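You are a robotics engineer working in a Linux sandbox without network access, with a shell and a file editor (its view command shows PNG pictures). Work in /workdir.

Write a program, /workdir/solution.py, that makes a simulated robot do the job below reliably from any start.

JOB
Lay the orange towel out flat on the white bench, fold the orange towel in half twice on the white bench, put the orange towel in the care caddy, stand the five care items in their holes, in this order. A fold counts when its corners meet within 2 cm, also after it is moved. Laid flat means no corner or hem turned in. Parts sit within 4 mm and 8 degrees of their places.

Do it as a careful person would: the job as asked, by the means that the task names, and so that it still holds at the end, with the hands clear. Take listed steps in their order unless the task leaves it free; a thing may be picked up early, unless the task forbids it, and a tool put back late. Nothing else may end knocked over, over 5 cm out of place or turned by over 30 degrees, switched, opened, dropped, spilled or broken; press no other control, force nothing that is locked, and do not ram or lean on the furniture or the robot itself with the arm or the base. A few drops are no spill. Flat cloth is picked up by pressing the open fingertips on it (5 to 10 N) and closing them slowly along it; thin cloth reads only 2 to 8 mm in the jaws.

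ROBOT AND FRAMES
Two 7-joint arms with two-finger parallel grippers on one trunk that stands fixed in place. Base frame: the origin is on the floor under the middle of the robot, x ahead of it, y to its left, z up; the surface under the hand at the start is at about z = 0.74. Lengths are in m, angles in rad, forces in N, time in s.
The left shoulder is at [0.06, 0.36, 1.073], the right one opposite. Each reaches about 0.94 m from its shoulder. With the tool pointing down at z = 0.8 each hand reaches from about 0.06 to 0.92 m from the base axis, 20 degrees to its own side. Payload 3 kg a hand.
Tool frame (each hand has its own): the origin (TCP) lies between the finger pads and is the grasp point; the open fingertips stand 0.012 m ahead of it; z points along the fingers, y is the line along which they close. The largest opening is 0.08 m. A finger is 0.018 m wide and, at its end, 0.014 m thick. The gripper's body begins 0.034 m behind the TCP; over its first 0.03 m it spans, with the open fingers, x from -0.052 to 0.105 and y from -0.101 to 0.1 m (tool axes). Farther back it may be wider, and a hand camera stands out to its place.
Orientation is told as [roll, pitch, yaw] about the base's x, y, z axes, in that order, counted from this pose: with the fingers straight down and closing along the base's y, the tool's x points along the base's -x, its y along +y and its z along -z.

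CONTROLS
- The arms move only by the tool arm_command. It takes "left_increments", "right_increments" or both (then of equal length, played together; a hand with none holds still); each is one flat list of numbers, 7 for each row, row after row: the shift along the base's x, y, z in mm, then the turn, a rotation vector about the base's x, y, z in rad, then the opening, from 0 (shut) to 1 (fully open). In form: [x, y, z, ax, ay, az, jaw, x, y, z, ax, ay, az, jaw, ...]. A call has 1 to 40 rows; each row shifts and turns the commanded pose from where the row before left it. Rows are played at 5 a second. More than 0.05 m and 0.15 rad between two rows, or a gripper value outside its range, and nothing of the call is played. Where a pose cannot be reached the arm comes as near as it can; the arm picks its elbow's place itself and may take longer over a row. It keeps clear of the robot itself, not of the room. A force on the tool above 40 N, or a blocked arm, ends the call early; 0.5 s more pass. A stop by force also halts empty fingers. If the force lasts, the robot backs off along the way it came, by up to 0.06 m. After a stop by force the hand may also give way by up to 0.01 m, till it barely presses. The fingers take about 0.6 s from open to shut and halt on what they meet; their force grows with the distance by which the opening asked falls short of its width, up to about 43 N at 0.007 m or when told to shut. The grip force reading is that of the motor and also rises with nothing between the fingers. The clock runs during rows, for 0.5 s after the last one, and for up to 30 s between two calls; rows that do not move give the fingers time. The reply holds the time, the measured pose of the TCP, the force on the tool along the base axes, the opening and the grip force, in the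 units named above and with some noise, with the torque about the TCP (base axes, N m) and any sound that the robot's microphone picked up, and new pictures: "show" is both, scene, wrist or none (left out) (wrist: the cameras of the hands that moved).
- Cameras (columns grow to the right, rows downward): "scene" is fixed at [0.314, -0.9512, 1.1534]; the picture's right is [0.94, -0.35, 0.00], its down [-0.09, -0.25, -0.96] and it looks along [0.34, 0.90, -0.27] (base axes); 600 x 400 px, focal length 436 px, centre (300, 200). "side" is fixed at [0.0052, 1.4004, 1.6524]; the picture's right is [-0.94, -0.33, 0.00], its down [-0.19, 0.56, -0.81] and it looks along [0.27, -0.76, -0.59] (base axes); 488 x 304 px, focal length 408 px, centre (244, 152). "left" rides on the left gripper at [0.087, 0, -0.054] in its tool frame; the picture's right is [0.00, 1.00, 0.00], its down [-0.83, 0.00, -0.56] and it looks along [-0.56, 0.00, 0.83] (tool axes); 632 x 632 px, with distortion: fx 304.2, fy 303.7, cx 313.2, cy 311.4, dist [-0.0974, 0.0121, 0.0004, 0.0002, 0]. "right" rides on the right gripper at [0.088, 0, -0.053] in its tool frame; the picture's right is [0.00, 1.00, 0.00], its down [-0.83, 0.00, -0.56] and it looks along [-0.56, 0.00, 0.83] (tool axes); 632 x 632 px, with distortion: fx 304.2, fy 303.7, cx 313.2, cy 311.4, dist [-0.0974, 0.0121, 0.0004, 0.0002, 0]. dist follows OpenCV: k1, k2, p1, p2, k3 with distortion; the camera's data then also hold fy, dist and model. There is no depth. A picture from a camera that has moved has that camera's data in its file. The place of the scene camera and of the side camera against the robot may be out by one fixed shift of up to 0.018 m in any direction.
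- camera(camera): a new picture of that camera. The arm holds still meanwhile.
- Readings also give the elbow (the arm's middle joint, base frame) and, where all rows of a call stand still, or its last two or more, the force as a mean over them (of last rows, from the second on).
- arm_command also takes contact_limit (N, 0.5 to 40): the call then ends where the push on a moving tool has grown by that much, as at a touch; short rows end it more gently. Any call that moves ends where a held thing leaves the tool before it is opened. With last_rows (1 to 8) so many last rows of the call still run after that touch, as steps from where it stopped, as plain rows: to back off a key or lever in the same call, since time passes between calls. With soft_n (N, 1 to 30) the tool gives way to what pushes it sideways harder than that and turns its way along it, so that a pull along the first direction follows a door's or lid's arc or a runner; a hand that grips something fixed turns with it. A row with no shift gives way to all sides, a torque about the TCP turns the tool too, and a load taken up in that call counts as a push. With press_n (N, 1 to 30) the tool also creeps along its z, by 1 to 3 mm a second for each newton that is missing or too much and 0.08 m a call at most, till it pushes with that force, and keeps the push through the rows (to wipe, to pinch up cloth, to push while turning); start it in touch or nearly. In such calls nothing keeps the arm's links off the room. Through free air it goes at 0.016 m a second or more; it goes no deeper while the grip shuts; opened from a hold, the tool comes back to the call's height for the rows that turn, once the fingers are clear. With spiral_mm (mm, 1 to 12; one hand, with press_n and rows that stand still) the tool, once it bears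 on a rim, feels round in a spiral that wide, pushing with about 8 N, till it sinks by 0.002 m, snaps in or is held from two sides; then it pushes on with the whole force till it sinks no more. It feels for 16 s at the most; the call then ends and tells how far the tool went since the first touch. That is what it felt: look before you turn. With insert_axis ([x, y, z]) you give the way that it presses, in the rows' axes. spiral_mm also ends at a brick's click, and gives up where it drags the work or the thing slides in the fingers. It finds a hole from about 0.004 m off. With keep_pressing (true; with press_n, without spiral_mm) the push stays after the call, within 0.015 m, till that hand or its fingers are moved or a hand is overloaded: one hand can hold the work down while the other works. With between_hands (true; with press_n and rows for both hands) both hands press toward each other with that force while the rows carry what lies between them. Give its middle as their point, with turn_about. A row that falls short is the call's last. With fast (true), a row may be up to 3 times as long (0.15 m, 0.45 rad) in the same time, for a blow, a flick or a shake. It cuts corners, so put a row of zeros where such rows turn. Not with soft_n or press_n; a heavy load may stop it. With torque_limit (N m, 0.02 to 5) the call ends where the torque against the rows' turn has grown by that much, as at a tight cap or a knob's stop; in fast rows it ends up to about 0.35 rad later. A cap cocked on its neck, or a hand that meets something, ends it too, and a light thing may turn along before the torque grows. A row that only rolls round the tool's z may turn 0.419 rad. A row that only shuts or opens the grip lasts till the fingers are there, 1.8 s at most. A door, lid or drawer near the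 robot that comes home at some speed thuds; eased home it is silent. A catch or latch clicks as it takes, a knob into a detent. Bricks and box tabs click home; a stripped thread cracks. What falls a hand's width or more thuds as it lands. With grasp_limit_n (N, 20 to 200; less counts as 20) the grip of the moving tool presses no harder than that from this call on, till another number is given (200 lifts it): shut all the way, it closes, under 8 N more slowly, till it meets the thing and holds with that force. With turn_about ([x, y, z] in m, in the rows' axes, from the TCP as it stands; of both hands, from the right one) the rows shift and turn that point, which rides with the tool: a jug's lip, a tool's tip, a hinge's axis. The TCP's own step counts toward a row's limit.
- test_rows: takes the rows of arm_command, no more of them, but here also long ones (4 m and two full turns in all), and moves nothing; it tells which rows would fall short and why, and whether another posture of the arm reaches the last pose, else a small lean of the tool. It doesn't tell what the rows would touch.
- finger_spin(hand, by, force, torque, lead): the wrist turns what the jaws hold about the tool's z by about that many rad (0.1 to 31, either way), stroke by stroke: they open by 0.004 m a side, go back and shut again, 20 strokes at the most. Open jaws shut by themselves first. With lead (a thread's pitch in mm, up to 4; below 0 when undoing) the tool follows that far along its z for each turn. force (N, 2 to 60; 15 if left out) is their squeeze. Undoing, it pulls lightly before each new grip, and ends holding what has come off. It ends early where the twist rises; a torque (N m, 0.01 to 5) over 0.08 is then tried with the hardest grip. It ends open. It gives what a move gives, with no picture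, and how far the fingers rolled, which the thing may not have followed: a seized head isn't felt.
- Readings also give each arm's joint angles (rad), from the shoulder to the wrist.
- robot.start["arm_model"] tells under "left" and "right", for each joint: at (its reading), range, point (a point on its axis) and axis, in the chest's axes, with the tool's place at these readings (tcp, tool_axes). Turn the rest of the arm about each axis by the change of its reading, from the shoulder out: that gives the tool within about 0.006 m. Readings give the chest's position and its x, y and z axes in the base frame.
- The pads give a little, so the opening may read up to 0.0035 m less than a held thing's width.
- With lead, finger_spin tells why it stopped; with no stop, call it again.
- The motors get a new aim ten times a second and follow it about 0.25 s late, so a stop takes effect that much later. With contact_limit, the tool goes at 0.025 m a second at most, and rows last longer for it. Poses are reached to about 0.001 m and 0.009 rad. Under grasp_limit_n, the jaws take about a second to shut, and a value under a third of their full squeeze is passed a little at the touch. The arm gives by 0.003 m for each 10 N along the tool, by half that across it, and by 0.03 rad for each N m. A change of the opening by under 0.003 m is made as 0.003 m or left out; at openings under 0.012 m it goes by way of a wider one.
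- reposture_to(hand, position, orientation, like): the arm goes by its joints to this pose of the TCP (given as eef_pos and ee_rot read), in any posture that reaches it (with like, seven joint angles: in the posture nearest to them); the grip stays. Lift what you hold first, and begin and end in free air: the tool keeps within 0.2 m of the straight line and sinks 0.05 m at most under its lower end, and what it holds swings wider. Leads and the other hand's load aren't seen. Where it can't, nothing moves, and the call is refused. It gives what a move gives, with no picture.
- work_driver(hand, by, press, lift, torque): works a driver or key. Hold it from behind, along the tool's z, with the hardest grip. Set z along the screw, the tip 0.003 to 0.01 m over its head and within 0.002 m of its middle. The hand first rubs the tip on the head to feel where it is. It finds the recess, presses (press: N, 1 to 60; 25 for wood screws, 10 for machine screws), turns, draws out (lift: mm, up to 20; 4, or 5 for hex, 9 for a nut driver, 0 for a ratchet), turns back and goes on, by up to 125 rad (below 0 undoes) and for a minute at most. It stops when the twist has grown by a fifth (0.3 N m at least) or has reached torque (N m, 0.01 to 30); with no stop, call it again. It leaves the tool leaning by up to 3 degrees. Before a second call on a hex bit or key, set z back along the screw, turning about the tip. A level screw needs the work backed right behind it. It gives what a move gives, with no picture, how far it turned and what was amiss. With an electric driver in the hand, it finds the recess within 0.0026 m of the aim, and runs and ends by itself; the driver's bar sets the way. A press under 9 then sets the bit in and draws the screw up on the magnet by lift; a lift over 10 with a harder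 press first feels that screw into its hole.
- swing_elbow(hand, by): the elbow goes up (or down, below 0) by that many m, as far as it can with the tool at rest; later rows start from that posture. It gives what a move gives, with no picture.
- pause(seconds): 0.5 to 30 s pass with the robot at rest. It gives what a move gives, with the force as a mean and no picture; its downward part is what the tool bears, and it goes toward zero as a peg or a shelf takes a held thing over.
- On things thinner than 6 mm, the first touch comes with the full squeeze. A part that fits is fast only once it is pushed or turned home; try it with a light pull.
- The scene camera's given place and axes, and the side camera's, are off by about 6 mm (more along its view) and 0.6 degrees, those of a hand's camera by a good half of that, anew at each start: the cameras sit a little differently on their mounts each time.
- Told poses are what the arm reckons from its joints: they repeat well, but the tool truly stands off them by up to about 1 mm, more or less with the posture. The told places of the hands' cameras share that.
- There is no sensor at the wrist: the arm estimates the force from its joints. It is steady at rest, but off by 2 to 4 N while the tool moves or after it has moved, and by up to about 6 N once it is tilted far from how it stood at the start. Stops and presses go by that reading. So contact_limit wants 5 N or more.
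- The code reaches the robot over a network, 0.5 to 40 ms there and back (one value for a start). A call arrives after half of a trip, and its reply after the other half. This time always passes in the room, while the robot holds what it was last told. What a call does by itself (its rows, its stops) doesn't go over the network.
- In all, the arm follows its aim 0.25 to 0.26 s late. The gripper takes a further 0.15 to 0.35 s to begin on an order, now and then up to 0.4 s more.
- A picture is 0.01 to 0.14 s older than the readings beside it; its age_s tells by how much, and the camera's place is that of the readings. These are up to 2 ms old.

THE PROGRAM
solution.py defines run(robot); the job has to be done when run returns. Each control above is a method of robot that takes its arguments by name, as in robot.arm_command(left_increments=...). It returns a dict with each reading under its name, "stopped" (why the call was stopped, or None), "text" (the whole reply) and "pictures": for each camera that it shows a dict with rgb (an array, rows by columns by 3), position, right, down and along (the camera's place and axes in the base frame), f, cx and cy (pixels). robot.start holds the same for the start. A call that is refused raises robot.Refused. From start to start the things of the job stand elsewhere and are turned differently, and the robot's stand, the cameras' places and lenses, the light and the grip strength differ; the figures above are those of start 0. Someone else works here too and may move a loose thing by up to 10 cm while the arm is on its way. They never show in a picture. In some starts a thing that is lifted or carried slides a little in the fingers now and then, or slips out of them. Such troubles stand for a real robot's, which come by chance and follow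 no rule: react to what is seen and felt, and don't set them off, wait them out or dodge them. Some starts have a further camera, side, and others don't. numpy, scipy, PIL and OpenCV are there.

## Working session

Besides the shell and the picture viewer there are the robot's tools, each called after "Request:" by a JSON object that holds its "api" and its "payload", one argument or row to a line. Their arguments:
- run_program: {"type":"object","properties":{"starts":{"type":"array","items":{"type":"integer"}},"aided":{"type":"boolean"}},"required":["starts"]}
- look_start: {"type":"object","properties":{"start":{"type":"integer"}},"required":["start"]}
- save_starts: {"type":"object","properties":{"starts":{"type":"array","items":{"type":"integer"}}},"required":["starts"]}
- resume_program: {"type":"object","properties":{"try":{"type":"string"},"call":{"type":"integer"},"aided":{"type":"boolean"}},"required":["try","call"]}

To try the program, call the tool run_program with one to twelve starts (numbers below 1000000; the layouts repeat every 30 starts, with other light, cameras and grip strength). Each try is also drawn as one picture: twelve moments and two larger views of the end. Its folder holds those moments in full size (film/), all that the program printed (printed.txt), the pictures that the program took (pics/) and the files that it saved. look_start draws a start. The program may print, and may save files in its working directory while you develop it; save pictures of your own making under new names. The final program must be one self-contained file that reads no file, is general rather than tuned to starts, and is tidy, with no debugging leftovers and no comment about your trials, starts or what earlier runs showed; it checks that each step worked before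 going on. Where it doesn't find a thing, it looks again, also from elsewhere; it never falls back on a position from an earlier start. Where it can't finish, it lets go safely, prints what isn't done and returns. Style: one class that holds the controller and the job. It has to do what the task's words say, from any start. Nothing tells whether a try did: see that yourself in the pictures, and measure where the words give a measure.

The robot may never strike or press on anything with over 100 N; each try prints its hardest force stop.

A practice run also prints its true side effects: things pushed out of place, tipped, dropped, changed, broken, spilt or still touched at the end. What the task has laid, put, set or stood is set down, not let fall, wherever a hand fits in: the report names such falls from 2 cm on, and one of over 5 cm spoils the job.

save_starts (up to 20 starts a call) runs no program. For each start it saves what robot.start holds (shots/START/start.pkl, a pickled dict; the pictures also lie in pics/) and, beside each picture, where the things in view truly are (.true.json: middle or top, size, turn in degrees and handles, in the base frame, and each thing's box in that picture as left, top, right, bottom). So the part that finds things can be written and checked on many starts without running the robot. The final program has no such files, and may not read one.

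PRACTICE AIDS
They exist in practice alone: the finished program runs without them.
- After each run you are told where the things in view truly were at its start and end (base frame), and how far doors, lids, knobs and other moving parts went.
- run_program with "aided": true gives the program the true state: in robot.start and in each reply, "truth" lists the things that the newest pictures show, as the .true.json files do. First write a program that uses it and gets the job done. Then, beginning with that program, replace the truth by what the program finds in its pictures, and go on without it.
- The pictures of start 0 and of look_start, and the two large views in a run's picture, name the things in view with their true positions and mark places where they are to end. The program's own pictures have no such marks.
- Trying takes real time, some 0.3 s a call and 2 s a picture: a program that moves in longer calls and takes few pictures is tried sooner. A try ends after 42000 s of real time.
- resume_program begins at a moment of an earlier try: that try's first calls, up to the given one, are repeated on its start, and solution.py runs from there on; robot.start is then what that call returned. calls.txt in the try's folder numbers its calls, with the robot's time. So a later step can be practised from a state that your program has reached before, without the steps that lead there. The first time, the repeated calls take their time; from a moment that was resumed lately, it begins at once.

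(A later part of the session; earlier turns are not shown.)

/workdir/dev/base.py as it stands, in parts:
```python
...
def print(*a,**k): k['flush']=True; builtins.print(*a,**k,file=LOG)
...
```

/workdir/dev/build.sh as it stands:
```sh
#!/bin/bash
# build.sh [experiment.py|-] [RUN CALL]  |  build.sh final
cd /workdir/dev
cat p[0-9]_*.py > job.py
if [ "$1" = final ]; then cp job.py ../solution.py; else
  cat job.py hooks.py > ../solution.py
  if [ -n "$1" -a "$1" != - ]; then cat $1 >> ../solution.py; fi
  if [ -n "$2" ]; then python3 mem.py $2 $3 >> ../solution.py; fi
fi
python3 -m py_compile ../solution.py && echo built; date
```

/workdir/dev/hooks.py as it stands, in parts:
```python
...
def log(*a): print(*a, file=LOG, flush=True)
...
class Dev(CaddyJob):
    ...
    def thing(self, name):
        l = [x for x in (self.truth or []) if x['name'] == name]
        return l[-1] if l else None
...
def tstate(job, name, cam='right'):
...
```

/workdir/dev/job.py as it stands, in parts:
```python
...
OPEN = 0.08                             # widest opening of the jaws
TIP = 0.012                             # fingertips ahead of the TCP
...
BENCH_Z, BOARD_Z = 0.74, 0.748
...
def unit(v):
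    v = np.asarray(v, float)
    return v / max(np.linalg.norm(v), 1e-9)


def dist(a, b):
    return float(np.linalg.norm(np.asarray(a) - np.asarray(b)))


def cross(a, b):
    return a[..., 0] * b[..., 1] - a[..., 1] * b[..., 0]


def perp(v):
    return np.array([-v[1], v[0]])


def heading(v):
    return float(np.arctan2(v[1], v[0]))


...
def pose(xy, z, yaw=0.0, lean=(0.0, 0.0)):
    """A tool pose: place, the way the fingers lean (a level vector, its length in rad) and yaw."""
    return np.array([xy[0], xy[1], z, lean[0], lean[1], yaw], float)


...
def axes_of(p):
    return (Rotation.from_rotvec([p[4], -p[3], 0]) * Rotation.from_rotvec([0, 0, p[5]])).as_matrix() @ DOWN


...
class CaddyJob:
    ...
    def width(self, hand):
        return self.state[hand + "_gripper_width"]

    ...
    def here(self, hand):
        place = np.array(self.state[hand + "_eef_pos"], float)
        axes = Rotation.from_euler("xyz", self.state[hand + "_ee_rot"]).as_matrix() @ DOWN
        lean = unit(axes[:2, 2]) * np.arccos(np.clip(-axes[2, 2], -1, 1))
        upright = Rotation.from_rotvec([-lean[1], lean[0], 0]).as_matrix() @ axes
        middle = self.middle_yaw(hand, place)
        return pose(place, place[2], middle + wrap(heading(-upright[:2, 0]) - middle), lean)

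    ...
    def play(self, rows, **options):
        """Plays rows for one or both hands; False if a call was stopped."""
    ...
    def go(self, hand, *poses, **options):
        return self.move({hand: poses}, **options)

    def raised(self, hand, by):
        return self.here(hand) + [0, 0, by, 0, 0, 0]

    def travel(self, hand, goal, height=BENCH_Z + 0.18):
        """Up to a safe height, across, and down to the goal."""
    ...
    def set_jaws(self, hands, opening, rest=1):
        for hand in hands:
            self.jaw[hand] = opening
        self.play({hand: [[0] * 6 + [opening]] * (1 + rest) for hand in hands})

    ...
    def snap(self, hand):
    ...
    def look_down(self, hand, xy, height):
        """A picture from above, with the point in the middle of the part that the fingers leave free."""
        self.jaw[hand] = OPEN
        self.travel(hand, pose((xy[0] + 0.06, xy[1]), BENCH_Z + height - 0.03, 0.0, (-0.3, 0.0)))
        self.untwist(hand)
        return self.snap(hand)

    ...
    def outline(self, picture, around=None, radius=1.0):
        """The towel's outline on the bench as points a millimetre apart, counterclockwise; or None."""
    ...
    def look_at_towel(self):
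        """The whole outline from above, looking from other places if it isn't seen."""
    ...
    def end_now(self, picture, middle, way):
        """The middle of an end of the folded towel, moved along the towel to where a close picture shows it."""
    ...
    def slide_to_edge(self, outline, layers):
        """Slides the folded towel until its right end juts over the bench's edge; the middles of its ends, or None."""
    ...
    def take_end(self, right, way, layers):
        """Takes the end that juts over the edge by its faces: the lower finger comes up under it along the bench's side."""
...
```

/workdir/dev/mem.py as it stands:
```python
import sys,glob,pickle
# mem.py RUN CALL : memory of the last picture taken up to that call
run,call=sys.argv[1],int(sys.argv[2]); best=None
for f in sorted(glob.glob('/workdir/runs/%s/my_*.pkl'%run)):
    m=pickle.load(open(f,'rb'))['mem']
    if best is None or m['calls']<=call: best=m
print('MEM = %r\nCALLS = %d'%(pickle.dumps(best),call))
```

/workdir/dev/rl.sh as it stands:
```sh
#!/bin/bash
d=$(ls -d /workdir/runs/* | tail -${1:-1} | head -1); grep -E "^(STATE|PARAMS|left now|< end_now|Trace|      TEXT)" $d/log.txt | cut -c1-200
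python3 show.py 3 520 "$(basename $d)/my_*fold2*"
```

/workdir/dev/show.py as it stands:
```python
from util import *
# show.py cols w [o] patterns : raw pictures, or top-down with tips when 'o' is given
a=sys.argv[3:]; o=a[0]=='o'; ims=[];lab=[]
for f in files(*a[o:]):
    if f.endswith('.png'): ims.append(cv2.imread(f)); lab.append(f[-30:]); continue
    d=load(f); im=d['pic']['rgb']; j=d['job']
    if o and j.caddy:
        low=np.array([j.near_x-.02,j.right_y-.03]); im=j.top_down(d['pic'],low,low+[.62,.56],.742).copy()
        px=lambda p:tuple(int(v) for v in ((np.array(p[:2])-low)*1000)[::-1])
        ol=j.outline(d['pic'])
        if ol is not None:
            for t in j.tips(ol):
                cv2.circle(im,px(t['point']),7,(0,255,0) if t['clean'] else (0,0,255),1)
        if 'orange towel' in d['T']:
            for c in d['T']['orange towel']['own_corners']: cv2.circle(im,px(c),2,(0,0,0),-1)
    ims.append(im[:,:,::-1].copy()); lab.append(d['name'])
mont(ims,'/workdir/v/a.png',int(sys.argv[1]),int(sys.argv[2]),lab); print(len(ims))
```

View /workdir/v/a.png

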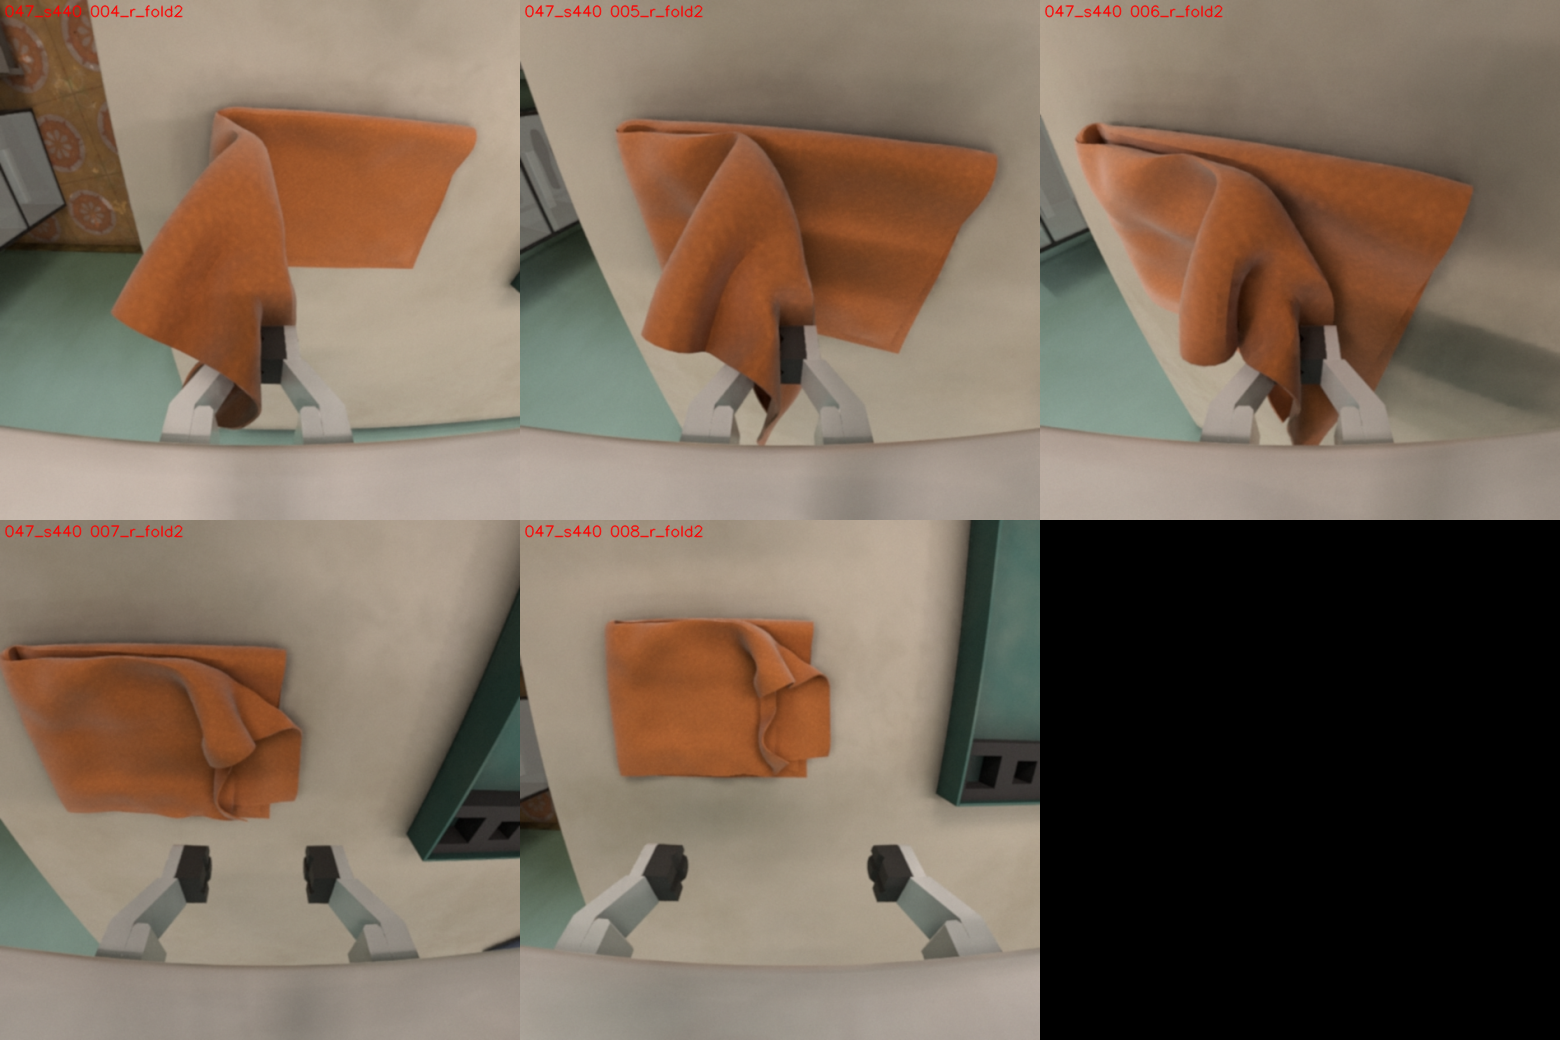

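```bash
cd /workdir/dev; cat > e23.py <<'EOF'
def fold2(job, o, LIFT=0.13, LEAN=0.5, H=0.032, GAP=0.04, OFF=0.0, F=0.012, FLIP=1.2):
    log('PARAMS', LIFT, LEAN, H, GAP, OFF, F, FLIP)
    self = job
    ends = self.slide_to_edge(o, 2)
    if ends is None: return False
    (right, left), way = ends, unit(ends[1] - ends[0])
    side = -OFF * perp(way)
    if not self.take_end(right + side, way, 2): return False
    at = self.here('right'); bite = (at[:2] - right) @ way + TIP
    def P(xy, z, lean): return pose(xy, BENCH_Z + z, at[5], lean * way)
    def report(name):
        self.snap('right'); tstate(self, name, None); T = np.array(self.thing('orange towel')['own_corners'])[self.T0]
        log('STATE   ears', (1000 * (T[1:3] - self.here('right')[:3])).round().astype(int).tolist())
        return T
    self.go('right', P(at[:2], 0.06, 0.8), P(at[:2], LIFT, 0.4), step=0.02)
    self.go('right', P(at[:2] + 0.14 * way, 0.16, 0), step=0.02, rest=1)
    out = self.outline(self.snap('right'), left - 0.04 * way, 0.12)
    u, v = (out - left) @ way, cross(way, out - left); left = left + np.percentile(u[np.abs(v) < 0.05], 90) * way
    log('left now', left)
    self.go('right', P(left + side - 0.1 * way, 0.12, -FLIP), step=0.02, rest=3); report('flipped')
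    self.go('right', P(left + side - 0.06 * way, 0.08, -0.9), step=0.02, rest=1)
    left = self.end_now(self.snap('right'), left, way)
    h = H - TIP * np.cos(LEAN) - 0.005
    flap = bite - TIP * np.sin(LEAN) + h * np.tan((np.pi / 2 - LEAN) / 2) + F
    self.go('right', P(left + side - flap * way, H, -LEAN), step=0.015, rest=1)
    report('carried')
    self.set_jaws(['right'], GAP)
    at = self.here('right')
    self.go('right', at - np.r_[0.04 * axes_of(at)[:, 2], 0, 0, 0], P(at[:2] + 0.02 * way, 0.12, 0), step=0.02)
    T = report('fold2')
    print('worst %.0f' % (1000 * max(dist(a, b) for a, b in combinations(T, 2))), (1000 * (T - T[3])).round().astype(int).tolist())
    self.jaw['right'] = 0.0
    for s in (-0.05, 0.05):
        a, b = left + s * perp(way) - 0.08 * way, left + s * perp(way) + 0.01 * way; z = TIP + 0.012
        self.go('right', P(a, 0.07, 0), P(a, z, 0)); self.go('right', P(b, z, 0), P(b, 0.07, 0), step=0.012)
    self.look_down('right', T[3, :2] - [0.07, 0.03], 0.2); tstate(self, 'brushed', None)
    T = np.array(self.thing('orange towel')['own_corners'])[self.T0]
    print('worst %.0f' % (1000 * max(dist(a, b) for a, b in combinations(T, 2))), (1000 * (T - T[3])).round().astype(int).tolist())
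def experiment(job):
    o = job.look_at_towel(); tstate(job, 'fold1', None)
    fold2(job, o)
EOF
sed -i 's/my_\*fold2\*/my_*_r_[fr][oe]*/' rl.sh; ./build.sh e23.py 046_start440 152
```

```text
built
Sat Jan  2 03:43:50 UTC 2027
```

Request:
{"api": "resume_program", "payload": {
  "try": "046_start440",
  "call": 152,
  "aided": true
}}

```text
start 440: the program ran to its end; ended at 387 s after 36 calls; force stops 0; side effects: none; picture: runs/048_start440/film.png
truly, at the start (base frame, m): orange towel middle [0.641, -0.362, 0.764], its own corners [[0.681, -0.466, 0.746], [0.619, -0.394, 0.741], [0.705, -0.286, 0.763], [0.61, -0.406, 0.741]], 19% lying open; white bench top [0.74, 0.029, 0.74], turned 90.0 degrees; care caddy top [0.515, 0.004, 0.744], turned 90.0 degrees; green solution bottle middle [0.592, 0.199, 0.794], turned -90.0 degrees; mini whitener bottle middle [0.406, 0.199, 0.788], turned -90.0 degrees; round dauber brush middle [0.652, 0.199, 0.79], turned -90.0 degrees; suede eraser middle [0.528, 0.199, 0.779], turned -90.0 degrees; cedar block middle [0.466, 0.199, 0.775], turned -90.0 degrees; stock board middle [0.53, 0.199, 0.744], turned -90.0 degrees; care caddy middle [0.545, 0.004, 0.758], turned -90.0 degrees; folded grey shorts middle [0.536, 0.429, 0.764], turned -89.0 degrees; folded black shorts middle [0.528, 0.426, 0.748], turned -91.0 degrees
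truly, at the end (base frame, m): orange towel middle [0.604, -0.355, 0.745], its own corners [[0.659, -0.257, 0.745], [0.657, -0.302, 0.746], [0.678, -0.25, 0.741], [0.671, -0.26, 0.744]], 27% lying open; white bench top [0.74, 0.029, 0.74], turned 90.0 degrees; care caddy top [0.515, 0.004, 0.744], turned 90.0 degrees; green solution bottle middle [0.592, 0.199, 0.794], turned -90.0 degrees; mini whitener bottle middle [0.406, 0.199, 0.788], turned -90.0 degrees; round dauber brush middle [0.652, 0.199, 0.79], turned -90.0 degrees; suede eraser middle [0.528, 0.199, 0.779], turned -90.0 degrees; cedar block middle [0.466, 0.199, 0.775], turned -90.0 degrees; care caddy middle [0.545, 0.004, 0.758], turned -90.0 degrees; folded grey shorts middle [0.536, 0.429, 0.764], turned -89.0 degrees; stock board middle [0.53, 0.199, 0.744], turned -90.0 degrees; folded black shorts middle [0.528, 0.426, 0.748], turned -91.0 degrees
worst 68 [[-7, -10, 3], [-19, -7, 5], [-21, -64, 5], [0, 0, 0]]
worst 56 [[-7, -10, 3], [-19, -7, 4], [-21, -52, 5], [0, 0, 0]]
```

```bash
cd /workdir/dev; ./rl.sh
```

```text
STATE fold1 L [ -7 -10   3]=13 R [-9  1 -2]=9 in [  12 -382    4]=382 out [  14 -393    9]=393 z [3 7 9 0] w 14.2 79.7 | [ 0.666 -0.135  0.678 -0.517  0.687 -0.518  0.673 -0.125]
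PARAMS 0.13 0.5 0.032 0.04 0.0 0.012 1.2
< end_now [ 0.613 -0.523]
left now [ 0.602 -0.252]
STATE flipped L [ -7 -10   3]=13 R [-6 39 31]=50 in [-23 -51 104]=118 out [ -24 -100   76]=128 z [  3 107  76   0] w 14.2 2.5 | [ 0.671 -0.26   0.648 -0.311  0.654 -0.35   0.678 -0.25 ]
STATE   ears [[42, 41, -12], [48, 2, -43]]
< end_now [ 0.602 -0.254]
STATE carried L [ -7 -10   3]=13 R [ 7 46 24]=52 in [-7 -9 26]=28 out [-21 -65   5]=68 z [ 3 29  5  0] w 14.2 2.5 | [ 0.671 -0.26   0.664 -0.269  0.657 -0.315  0.678 -0.25 ]
STATE   ears [[60, 27, -3], [53, -19, -27]]
STATE fold2 L [ -7 -10   3]=13 R [ 2 57  0]=57 in [-12   3   2]=13 out [-21 -64   5]=68 z [3 5 5 0] w 14.2 40.5 | [ 0.671 -0.26   0.659 -0.257  0.657 -0.314  0.678 -0.25 ]
STATE   ears [[56, 19, -115], [54, -38, -115]]
STATE brushed L [ -7 -10   3]=13 R [ 2 45 -1]=45 in [-12   3   1]=12 out [-21 -52   5]=56 z [3 4 5 0] w 14.2 79.9 | [ 0.671 -0.26   0.659 -0.257  0.657 -0.302  0.678 -0.25 ]
6
```

View /workdir/v/a.png

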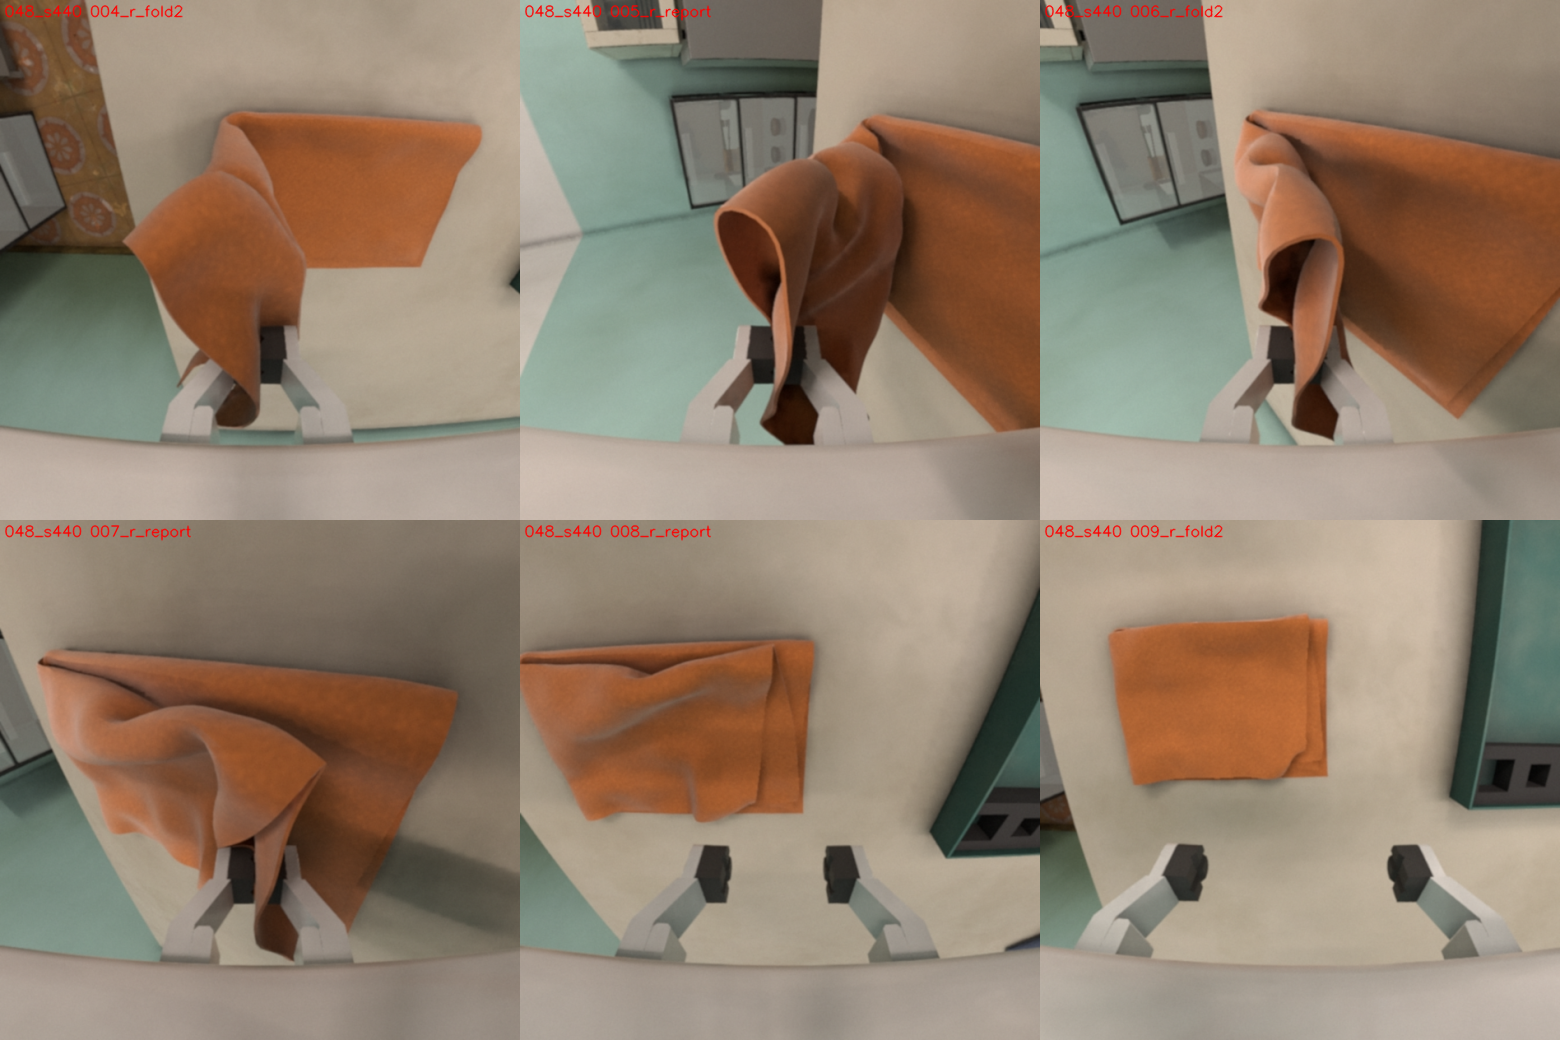

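```bash
cd /workdir/dev; cat > e23.py <<'EOF'
def fold2(job, o, LIFT=0.0, LEAN=0.0, H=0.024, GAP=0.04, OFF=0.045, F=0.004, TOP=0.12):
    log('PARAMS', LIFT, LEAN, H, GAP, OFF, F)
    self = job
    ends = self.slide_to_edge(o, 2)
    if ends is None: return False
    (right, left), way = ends, unit(ends[1] - ends[0])
    side = -OFF * perp(way)
    if not self.take_end(right + side, way, 2): return False
    at = self.here('right'); bite = (at[:2] - right) @ way + TIP
    def P(xy, z, lean): return pose(xy, BENCH_Z + z, at[5], lean * way)
    def report(name):
        self.snap('right'); tstate(self, name, None); T = np.array(self.thing('orange towel')['own_corners'])[self.T0]
        log('STATE   ears', (1000 * (T[1:3] - self.here('right')[:3])).round().astype(int).tolist())
        return T
    self.go('right', P(at[:2] + 0.02 * way, 0.06, 0.6), P(at[:2] + 0.08 * way, 0.1, 0.2), P(at[:2] + 0.18 * way, TOP + TIP, 0), step=0.02, rest=1)
    report('top')
    self.go('right', P(left + side - 0.06 * way, 0.07, -LEAN), step=0.02, rest=1)
    left = self.end_now(self.snap('right'), left, way)
    h = H - TIP * np.cos(LEAN) - 0.005
    flap = bite - TIP * np.sin(LEAN) + h * np.tan((np.pi / 2 - LEAN) / 2) + F
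    self.go('right', P(left + side - flap * way, H, -LEAN), step=0.015, rest=1)
    report('carried')
    self.set_jaws(['right'], GAP)
    at = self.here('right')
    self.go('right', at - np.r_[0.04 * axes_of(at)[:, 2], 0, 0, 0], P(at[:2] + 0.02 * way, 0.12, 0), step=0.02)
    T = report('fold2')
    print('worst %.0f' % (1000 * max(dist(a, b) for a, b in combinations(T, 2))), (1000 * (T - T[3])).round().astype(int).tolist())
    self.jaw['right'] = 0.0
    for s in (0.05, -0.05):
        a, b = left + s * perp(way) - 0.12 * way, left + s * perp(way) + 0.01 * way; z = TIP + 0.011
        self.go('right', P(a, 0.07, 0), P(a, z, 0)); self.go('right', P(b, z, 0), P(b, 0.07, 0), step=0.012)
    self.look_down('right', T[3, :2] - [0.07, 0.03], 0.2); tstate(self, 'brushed', None)
    T = np.array(self.thing('orange towel')['own_corners'])[self.T0]
    print('worst %.0f' % (1000 * max(dist(a, b) for a, b in combinations(T, 2))), (1000 * (T - T[3])).round().astype(int).tolist())
def experiment(job):
    o = job.look_at_towel(); tstate(job, 'fold1', None)
    fold2(job, o)
EOF
./build.sh e23.py 046_start440 152
```

```text
built
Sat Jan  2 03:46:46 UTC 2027
```

Request:
{"api": "resume_program", "payload": {
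  "try": "046_start440",
  "call": 152,
  "aided": true
}}

```text
start 440: the program ran to its end; ended at 381 s after 33 calls; force stops 0; side effects: none; picture: runs/049_start440/film.png
truly, at the start (base frame, m): orange towel middle [0.641, -0.362, 0.764], its own corners [[0.681, -0.466, 0.746], [0.619, -0.394, 0.741], [0.705, -0.286, 0.763], [0.61, -0.406, 0.741]], 19% lying open; white bench top [0.74, 0.029, 0.74], turned 90.0 degrees; care caddy top [0.515, 0.004, 0.744], turned 90.0 degrees; green solution bottle middle [0.592, 0.199, 0.794], turned -90.0 degrees; mini whitener bottle middle [0.406, 0.199, 0.788], turned -90.0 degrees; round dauber brush middle [0.652, 0.199, 0.79], turned -90.0 degrees; suede eraser middle [0.528, 0.199, 0.779], turned -90.0 degrees; cedar block middle [0.466, 0.199, 0.775], turned -90.0 degrees; stock board middle [0.53, 0.199, 0.744], turned -90.0 degrees; care caddy middle [0.545, 0.004, 0.758], turned -90.0 degrees; folded grey shorts middle [0.536, 0.429, 0.764], turned -89.0 degrees; folded black shorts middle [0.528, 0.426, 0.748], turned -91.0 degrees
truly, at the end (base frame, m): orange towel middle [0.597, -0.227, 0.746], its own corners [[0.699, -0.167, 0.744], [0.696, -0.197, 0.744], [0.71, -0.172, 0.741], [0.699, -0.177, 0.745]], 27% lying open; white bench top [0.74, 0.029, 0.74], turned 90.0 degrees; care caddy top [0.515, 0.004, 0.744], turned 90.0 degrees; green solution bottle middle [0.592, 0.199, 0.794], turned -90.0 degrees; mini whitener bottle middle [0.406, 0.199, 0.788], turned -90.0 degrees; round dauber brush middle [0.652, 0.199, 0.79], turned -90.0 degrees; suede eraser middle [0.528, 0.199, 0.779], turned -90.0 degrees; cedar block middle [0.466, 0.199, 0.775], turned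 -90.0 degrees; care caddy middle [0.545, 0.004, 0.758], turned -90.0 degrees; folded grey shorts middle [0.536, 0.429, 0.764], turned -89.0 degrees; stock board middle [0.53, 0.199, 0.744], turned -90.0 degrees; folded black shorts middle [0.528, 0.426, 0.748], turned -91.0 degrees
worst 28 [[-7, -10, 3], [-13, -3, 10], [-2, -28, 4], [0, 0, 0]]
worst 30 [[-11, -5, 4], [-11, 5, 3], [-14, -25, 3], [0, 0, 0]]
```

```bash
cd /workdir/dev; ./rl.sh
```

```text
STATE fold1 L [ -7 -10   3]=13 R [-9  1 -2]=9 in [  12 -382    4]=382 out [  14 -393    9]=393 z [3 7 9 0] w 14.2 79.7 | [ 0.666 -0.135  0.678 -0.517  0.687 -0.518  0.673 -0.125]
PARAMS 0.0 0.0 0.024 0.04 0.045 0.004
< end_now [ 0.613 -0.523]
STATE top L [ -7 -11   3]=13 R [-7  0 20]=21 in [   5 -193  145]=241 out [   5 -204  128]=241 z [  3 148 128   0] w 14.2 3.1 | [ 0.669 -0.201  0.674 -0.394  0.681 -0.394  0.676 -0.19 ]
STATE   ears [[21, -1, 17], [28, -1, -3]]
< end_now [ 0.6   -0.194]
STATE carried L [ -7 -11   3]=13 R [-5  1 16]=17 in [  1 -34  36]=50 out [ -1 -46  23]=51 z [ 3 39 23  0] w 14.2 4.0 | [ 0.669 -0.197  0.67  -0.231  0.675 -0.232  0.676 -0.186]
STATE   ears [[23, -2, 14], [28, -3, -2]]
STATE fold2 L [ -7 -10   3]=13 R [-11  25   6]=28 in [-6  7  7]=12 out [ -2 -28   4]=28 z [ 3 10  4  0] w 14.2 39.8 | [ 0.669 -0.196  0.663 -0.189  0.674 -0.214  0.676 -0.186]
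STATE   ears [[17, 22, -107], [28, -3, -113]]
STATE brushed L [-11  -5   4]=13 R [ 3 30  0]=30 in [ 0 10 -1]=10 out [-14 -25   3]=29 z [4 3 3 0] w 14.2 79.6 | [ 0.699 -0.177  0.699 -0.167  0.696 -0.197  0.71  -0.172]
5
```

View /workdir/v/a.png

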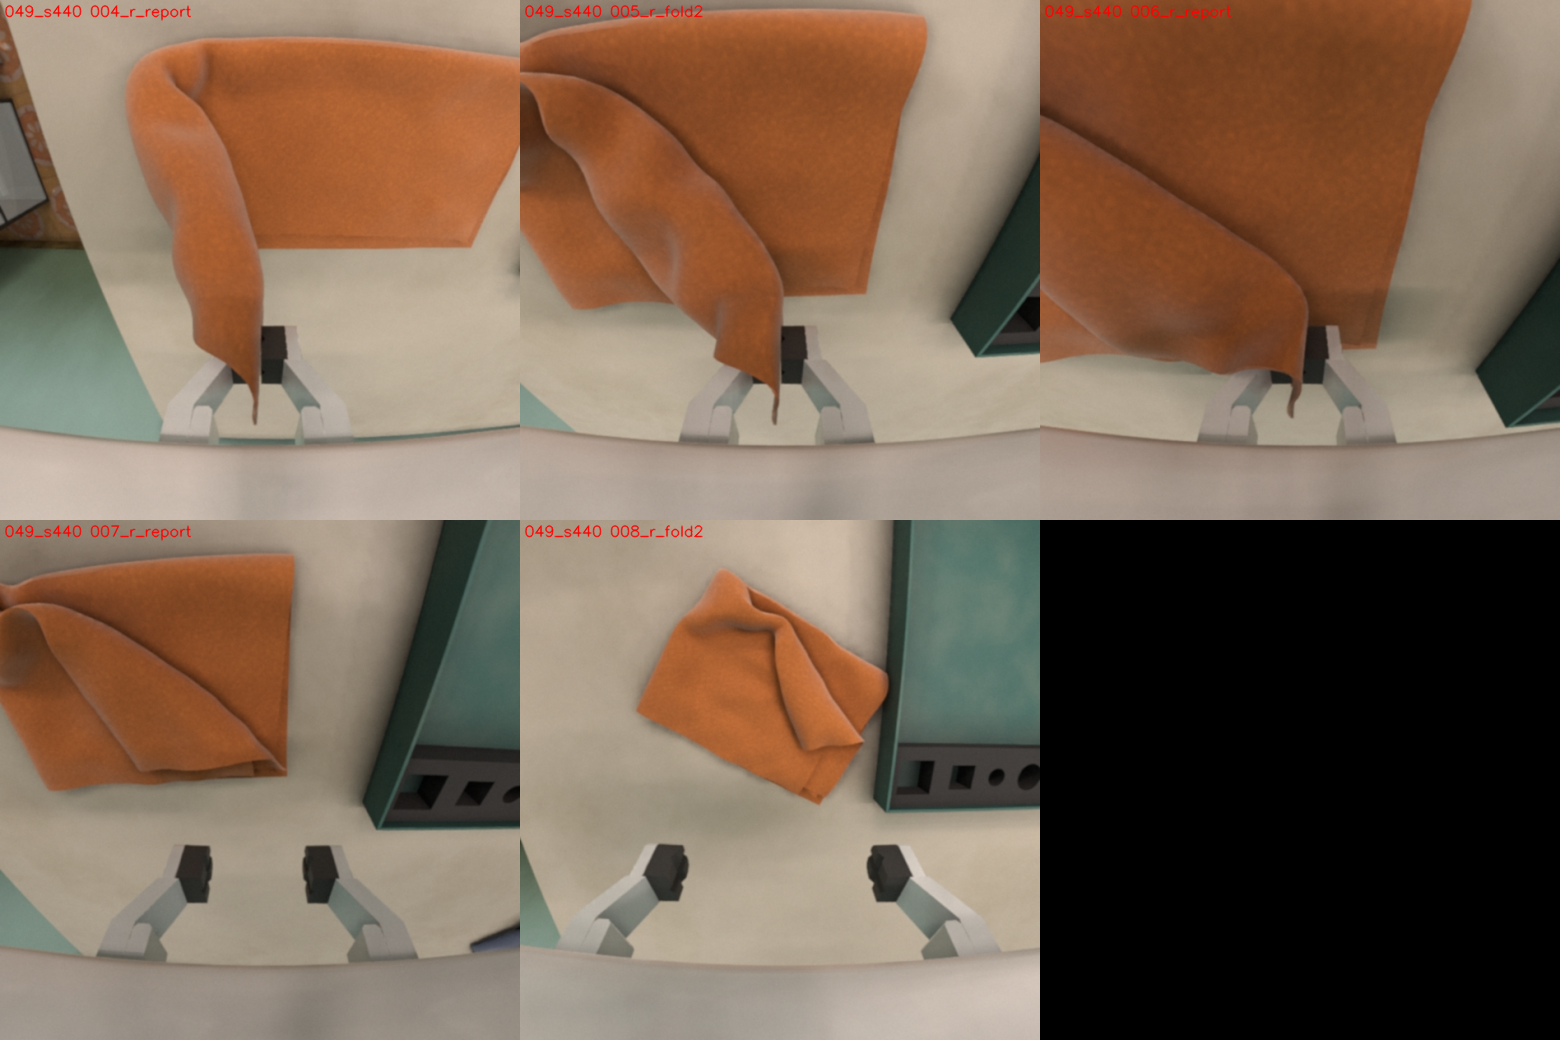

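```bash
cd /workdir/dev; cat > e24.py <<'EOF'
def experiment(job):
    self = job
    o = job.look_at_towel(); tstate(job, 'fold1', None)
    (right, left) = self.slide_to_edge(o, 2); way = unit(left - right)
    edge, yaw, lean = right + (self.right_y - right[1]) / way[1] * way, heading(-perp(way)), 1.1 * way
    def at(out, z): return pose(edge - out * way, BENCH_Z + z, yaw, lean)
    def report(name):
        self.snap('right'); T = np.array(self.thing('orange towel')['own_corners'])[self.T0]
        log('STATE', name, (1000 * (T[1:3] - np.r_[edge, .74])).round().astype(int).tolist(), 'tcp', (1000 * (self.here('right')[:3] - np.r_[edge, .74])).round(), self.width('right'))
    self.jaw['right'] = OPEN
    self.travel('right', at(0.06, 0.1)); self.go('right', at(0.055, -0.003), step=0.03); report('out')
    self.go('right', at(0.001, -0.003), step=0.01); report('in')
    shift = 1000 * (at(0.018, 0.008) - self.here('right'))[:3] / 6
    gaps = np.linspace(OPEN, 0.014, 7)[1:]
    for part in (gaps[:4], gaps[4:]):
        self.play({'right': [[*shift, 0, 0, 0, gap] for gap in part]}); report('rise')
    self.set_jaws(['right'], 0.0); report('shut')
    a = self.here('right')
    self.go('right', pose(a[:2] + 0.005 * way, BENCH_Z + 0.04, yaw, 1.1 * way), step=0.01); report('up')
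EOF
./build.sh e24.py 046_start440 152
```

```text
built
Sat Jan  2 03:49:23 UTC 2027
```

Request:
{"api": "resume_program", "payload": {
  "try": "046_start440",
  "call": 152,
  "aided": true
}}

```text
start 440: the program ran to its end; ended at 362 s after 27 calls; force stops 0; side effects: orange towel is still touched; picture: runs/050_start440/film.png
truly, at the start (base frame, m): orange towel middle [0.641, -0.362, 0.764], its own corners [[0.681, -0.466, 0.746], [0.619, -0.394, 0.741], [0.705, -0.286, 0.763], [0.61, -0.406, 0.741]], 19% lying open; white bench top [0.74, 0.029, 0.74], turned 90.0 degrees; care caddy top [0.515, 0.004, 0.744], turned 90.0 degrees; green solution bottle middle [0.592, 0.199, 0.794], turned -90.0 degrees; mini whitener bottle middle [0.406, 0.199, 0.788], turned -90.0 degrees; round dauber brush middle [0.652, 0.199, 0.79], turned -90.0 degrees; suede eraser middle [0.528, 0.199, 0.779], turned -90.0 degrees; cedar block middle [0.466, 0.199, 0.775], turned -90.0 degrees; stock board middle [0.53, 0.199, 0.744], turned -90.0 degrees; care caddy middle [0.545, 0.004, 0.758], turned -90.0 degrees; folded grey shorts middle [0.536, 0.429, 0.764], turned -89.0 degrees; folded black shorts middle [0.528, 0.426, 0.748], turned -91.0 degrees
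truly, at the end (base frame, m): orange towel middle [0.609, -0.397, 0.747], its own corners [[0.666, -0.588, 0.751], [0.664, -0.589, 0.742], [0.677, -0.195, 0.741], [0.671, -0.206, 0.744]], 49% lying open; white bench top [0.74, 0.029, 0.74], turned 90.0 degrees; care caddy top [0.515, 0.004, 0.744], turned 90.0 degrees; green solution bottle middle [0.592, 0.199, 0.794], turned -90.0 degrees; mini whitener bottle middle [0.406, 0.199, 0.788], turned -90.0 degrees; round dauber brush middle [0.652, 0.199, 0.79], turned -90.0 degrees; suede eraser middle [0.528, 0.199, 0.779], turned -90.0 degrees; cedar block middle [0.466, 0.199, 0.775], turned -90.0 degrees; folded grey shorts middle [0.536, 0.429, 0.764], turned -89.0 degrees; stock board middle [0.53, 0.199, 0.744], turned -90.0 degrees; folded black shorts middle [0.528, 0.426, 0.748], turned -91.0 degrees
```

```bash
cd /workdir/dev; ./rl.sh
```

```text
STATE fold1 L [ -7 -10   3]=13 R [-9  1 -2]=9 in [  12 -382    4]=382 out [  14 -393    9]=393 z [3 7 9 0] w 14.2 79.7 | [ 0.666 -0.135  0.678 -0.517  0.687 -0.518  0.673 -0.125]
< end_now [ 0.613 -0.523]
STATE out [[65, -24, -15], [75, -27, -14]] tcp [  3. -54.  -3.] 0.0799
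STATE in [[65, -24, -15], [75, -27, -14]] tcp [-0. -2. -3.] 0.0799
STATE rise [[65, -27, -10], [72, -29, -9]] tcp [ -0. -12.   4.] 0.036
STATE rise [[63, -29, -7], [71, -31, -7]] tcp [ -0. -18.   8.] 0.0126
STATE shut [[62, -30, -7], [68, -32, -8]] tcp [ -0. -18.   8.] 0.0056
STATE up [[51, -32, 11], [49, -33, 2]] tcp [  0. -12.  40.] 0.0029
6
```

View /workdir/v/a.png

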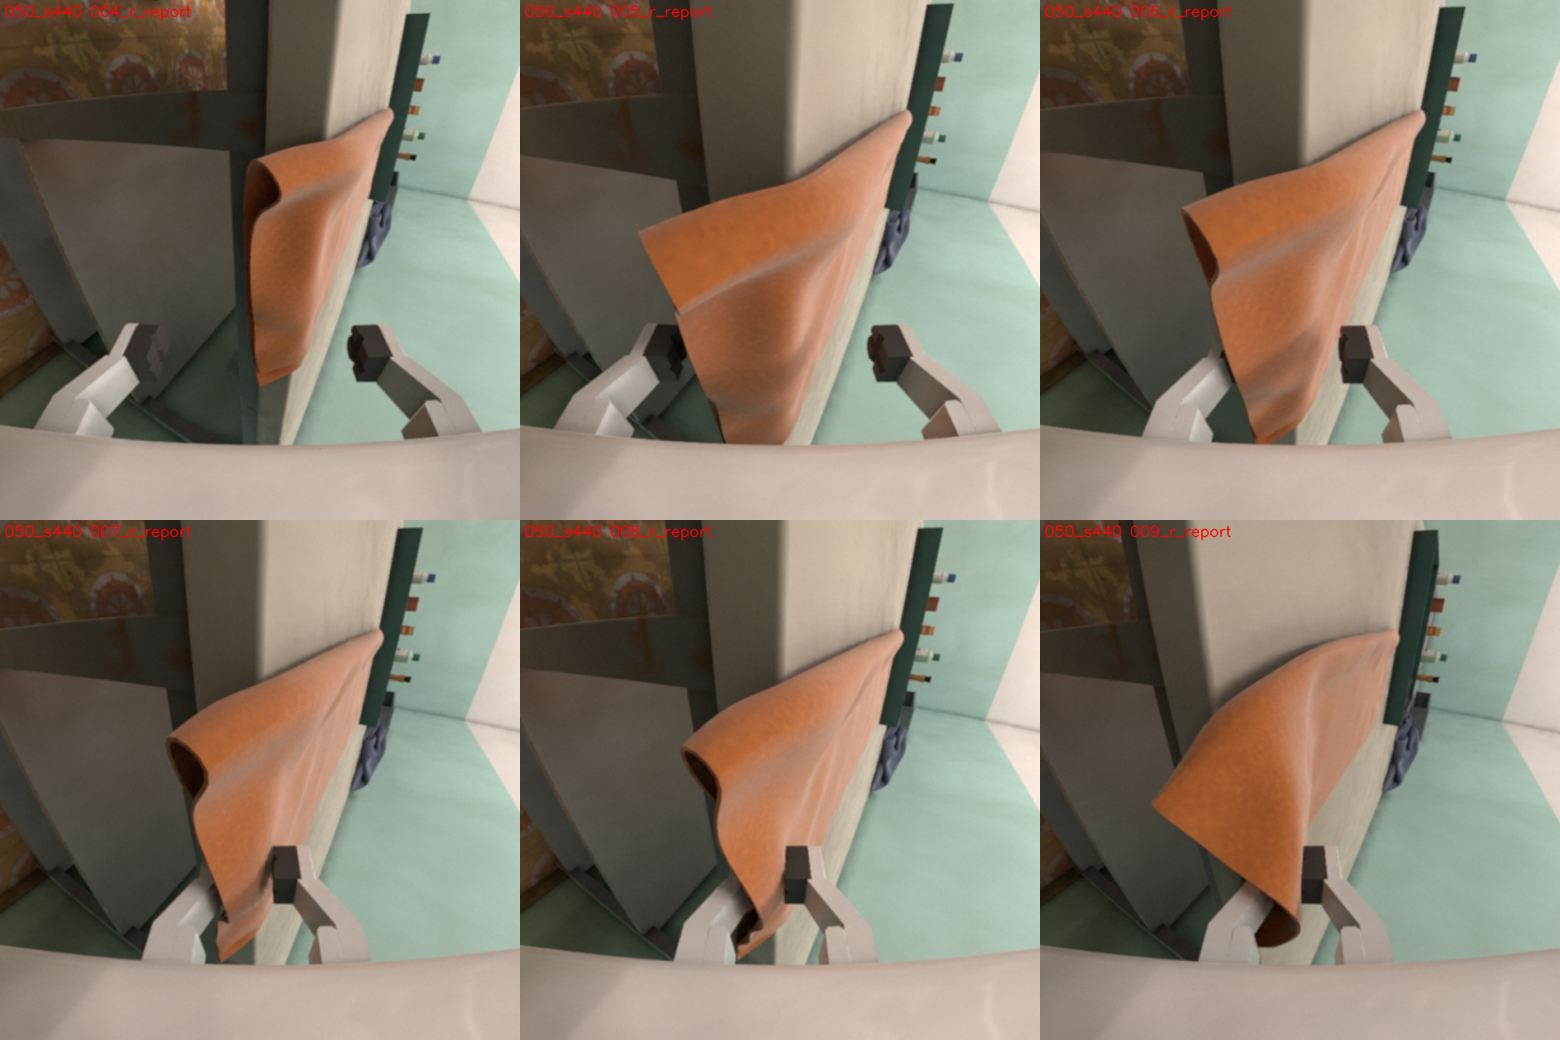

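```bash
cd /workdir; for s in 424 428 442; do echo == $s; awk '/> fold_across/{c++} c==1' runs/046_start$s/log.txt | sed -e 's/F\[[^]]*\]//' -e 's/Q.*//' | awk '/< slide_to_edge/{f=1} /< fold_across/{exit} f||/PIC/' | grep -E "PIC|slide_to|end_now|DROP|take_end" | cut -c1-190; grep EDGE runs/046_start$s/log.txt; done
```

```text
== 424
   PIC 52 #262 right slide_to_edge ([[0.691, 0.016, 0.744], [0.706, 0.014, 0.741], [0.709, -0.373, 0.755], [0.702, -0.38, 0.742]], 0.51)
   PIC 53 #271 right slide_to_edge ([[0.696, -0.044, 0.744], [0.711, -0.046, 0.741], [0.708, -0.434, 0.754], [0.702, -0.424, 0.711]], 0.5)
< slide_to_edge ([ 0.644 -0.438], [ 0.639 -0.045]) t=582 #271 real=1589
> take_end [ 0.644 -0.438] [-0.013  1.   ] 2 
< take_end True t=593 #276 real=1601
   PIC 54 #279 right fold_across ([[0.696, -0.05, 0.744], [0.711, -0.051, 0.741], [0.704, -0.085, 0.814], [0.684, -0.136, 0.817]], 0.26)
< end_now [ 0.639 -0.05 ]
   PIC 55 #281 right fold_across ([[0.697, -0.047, 0.744], [0.712, -0.049, 0.741], [0.711, -0.067, 0.777], [0.684, -0.092, 0.78]], 0.25)
   PIC 56 #284 right drop_hem ([[0.697, -0.047, 0.742], [0.712, -0.049, 0.741], [0.711, -0.035, 0.741], [0.695, -0.032, 0.75]], 0.27)
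DROP 2 right gap 28 w 10.0 g 23 at [ 0.639 -0.072  0.766  0.002 -0.004  0.014]
EDGE -0.407
== 428
   PIC 32 #138 right slide_to_edge ([[0.731, -0.037, 0.741], [0.738, -0.059, 0.759], [0.691, -0.426, 0.757], [0.689, -0.425, 0.746]], 0.5)
   PIC 33 #147 right slide_to_edge ([[0.721, -0.1, 0.741], [0.729, -0.122, 0.758], [0.675, -0.496, 0.752], [0.68, -0.485, 0.717]], 0.5)
< slide_to_edge ([ 0.617 -0.484], [ 0.666 -0.093]) t=280 #147 real=775
> take_end [ 0.617 -0.484] [0.124 0.992] 2 
< take_end True t=290 #152 real=790
   PIC 34 #155 right fold_across ([[0.72, -0.101, 0.741], [0.728, -0.123, 0.758], [0.725, -0.139, 0.809], [0.72, -0.171, 0.821]], 0.26)
< end_now [ 0.666 -0.095]
   PIC 35 #157 right fold_across ([[0.722, -0.093, 0.741], [0.731, -0.115, 0.754], [0.738, -0.11, 0.771], [0.727, -0.114, 0.777]], 0.25)
   PIC 36 #160 right drop_hem ([[0.722, -0.093, 0.741], [0.734, -0.11, 0.751], [0.74, -0.096, 0.75], [0.732, -0.095, 0.752]], 0.26)
DROP 2 right gap 45 w 2.6 g 30 at [ 0.663 -0.114  0.766  0.     0.    -0.131]
EDGE -0.45499999999999996
== 442
   PIC 43 #220 right slide_to_edge ([[0.719, -0.04, 0.747], [0.724, -0.056, 0.755], [0.709, -0.427, 0.749], [0.686, -0.43, 0.748]], 0.51)
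   PIC 44 #229 right slide_to_edge ([[0.711, -0.1, 0.747], [0.716, -0.116, 0.755], [0.7, -0.494, 0.746], [0.681, -0.473, 0.71]], 0.5)
< slide_to_edge ([ 0.622 -0.486], [ 0.653 -0.096]) t=471 #229 real=1352
> take_end [ 0.622 -0.486] [0.078 0.997] 2 
< take_end True t=482 #234 real=1364
   PIC 45 #237 right fold_across ([[0.71, -0.107, 0.747], [0.715, -0.123, 0.755], [0.731, -0.15, 0.821], [0.677, -0.184, 0.791]], 0.26)
< end_now [ 0.654 -0.08 ]
   PIC 46 #239 right fold_across ([[0.71, -0.089, 0.742], [0.718, -0.102, 0.751], [0.732, -0.08, 0.78], [0.689, -0.119, 0.746]], 0.25)
   PIC 47 #242 right drop_hem ([[0.71, -0.089, 0.741], [0.716, -0.104, 0.748], [0.735, -0.065, 0.749], [0.709, -0.065, 0.744]], 0.27)
DROP 2 right gap 28 w 3.2 g 39 at [ 0.652 -0.1    0.768  0.003 -0.002 -0.082]
EDGE -0.45599999999999996
```

```bash
cd /workdir/dev; cat > e23.py <<'EOF'
def report(self, name, show=False):
    self.snap('right'); tstate(self, name, None); T = np.array(self.thing('orange towel')['own_corners'])[self.T0]
    if show: print(name, 'worst %.0f' % (1000 * max(dist(a, b) for a, b in combinations(T, 2))), (1000 * (T - T[3])).round().astype(int).tolist()[:3])
    return T
def fold2(self, o, H=0.024, GAP=0.04, F=0.003):
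    log('PARAMS', H, GAP, F)
    ends = self.slide_to_edge(o, 2)
    if ends is None: return False
    (right, left), way = ends, unit(ends[1] - ends[0])
    if not self.take_end(right, way, 2): return False
    at = self.here('right'); bite = (at[:2] - right) @ way + TIP
    def P(xy, z, lean): return pose(xy, BENCH_Z + z, at[5], lean * way)
    self.go('right', P(at[:2] + 0.025 * way, 0.06, 0.6), P(at[:2] + 0.08 * way, 0.105, 0.2), P(at[:2] + 0.2 * way, 0.155, 0), step=0.02, rest=1)
    left = self.end_now(self.snap('right'), left, way)
    flap = bite + H - TIP - 0.005 + F
    self.go('right', P(left - 0.11 * way, 0.11, 0), P(left - 0.07 * way, 0.06, 0), P(left - flap * way, H, 0), step=0.015, rest=1)
    report(self, 'carried')
    self.set_jaws(['right'], GAP)
    self.go('right', self.raised('right', 0.09), step=0.02)
    report(self, 'fold2', True)
    return True
def relay(self, o):
    ends = self.slide_to_edge(o, 4)
    if ends is None: return False
    way = unit(ends[1] - ends[0])
    if not self.take_end(ends[0], way, 4): return False
    at = self.here('right')
    def P(shift, z, lean): return pose(at[:2] + shift * way, BENCH_Z + z, at[5], lean * way)
    self.go('right', P(0, 0.06, 0.7), P(0.04, 0.16, 0.2), P(0.12, 0.26, 0.0), P(0.26, 0.26, 0), step=0.02, rest=3)
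    report(self, 'hanging', True)
    self.go('right', P(0.26, 0.205, 0), step=0.02, rest=3)
    self.go('right', P(0.15, 0.18, 0.1), P(0.07, 0.12, 0.4), P(0.02, 0.06, 0.8), P(0.005, 0.03, 1.1), at, step=0.015, rest=1)
    report(self, 'laid', True)
    self.set_jaws(['right'], 0.05)
    self.go('right', P(-0.05, 0.008, 1.1), P(-0.05, 0.15, 1.1), step=0.03)
    self.look_down('right', at[:2] + 0.15 * way, 0.25); report(self, 'relaid', True)
def experiment(job):
    o = job.look_at_towel(); tstate(job, 'fold1', None)
    fold2(job, o)
    relay(job, job.look_at_towel())
EOF
./build.sh e23.py 046_start440 152; sed -i 's/my_\*_r_\[fr\]\[oe\]\*/my_*_r_report*/' rl.sh
```

```text
built
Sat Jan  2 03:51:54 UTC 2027
```

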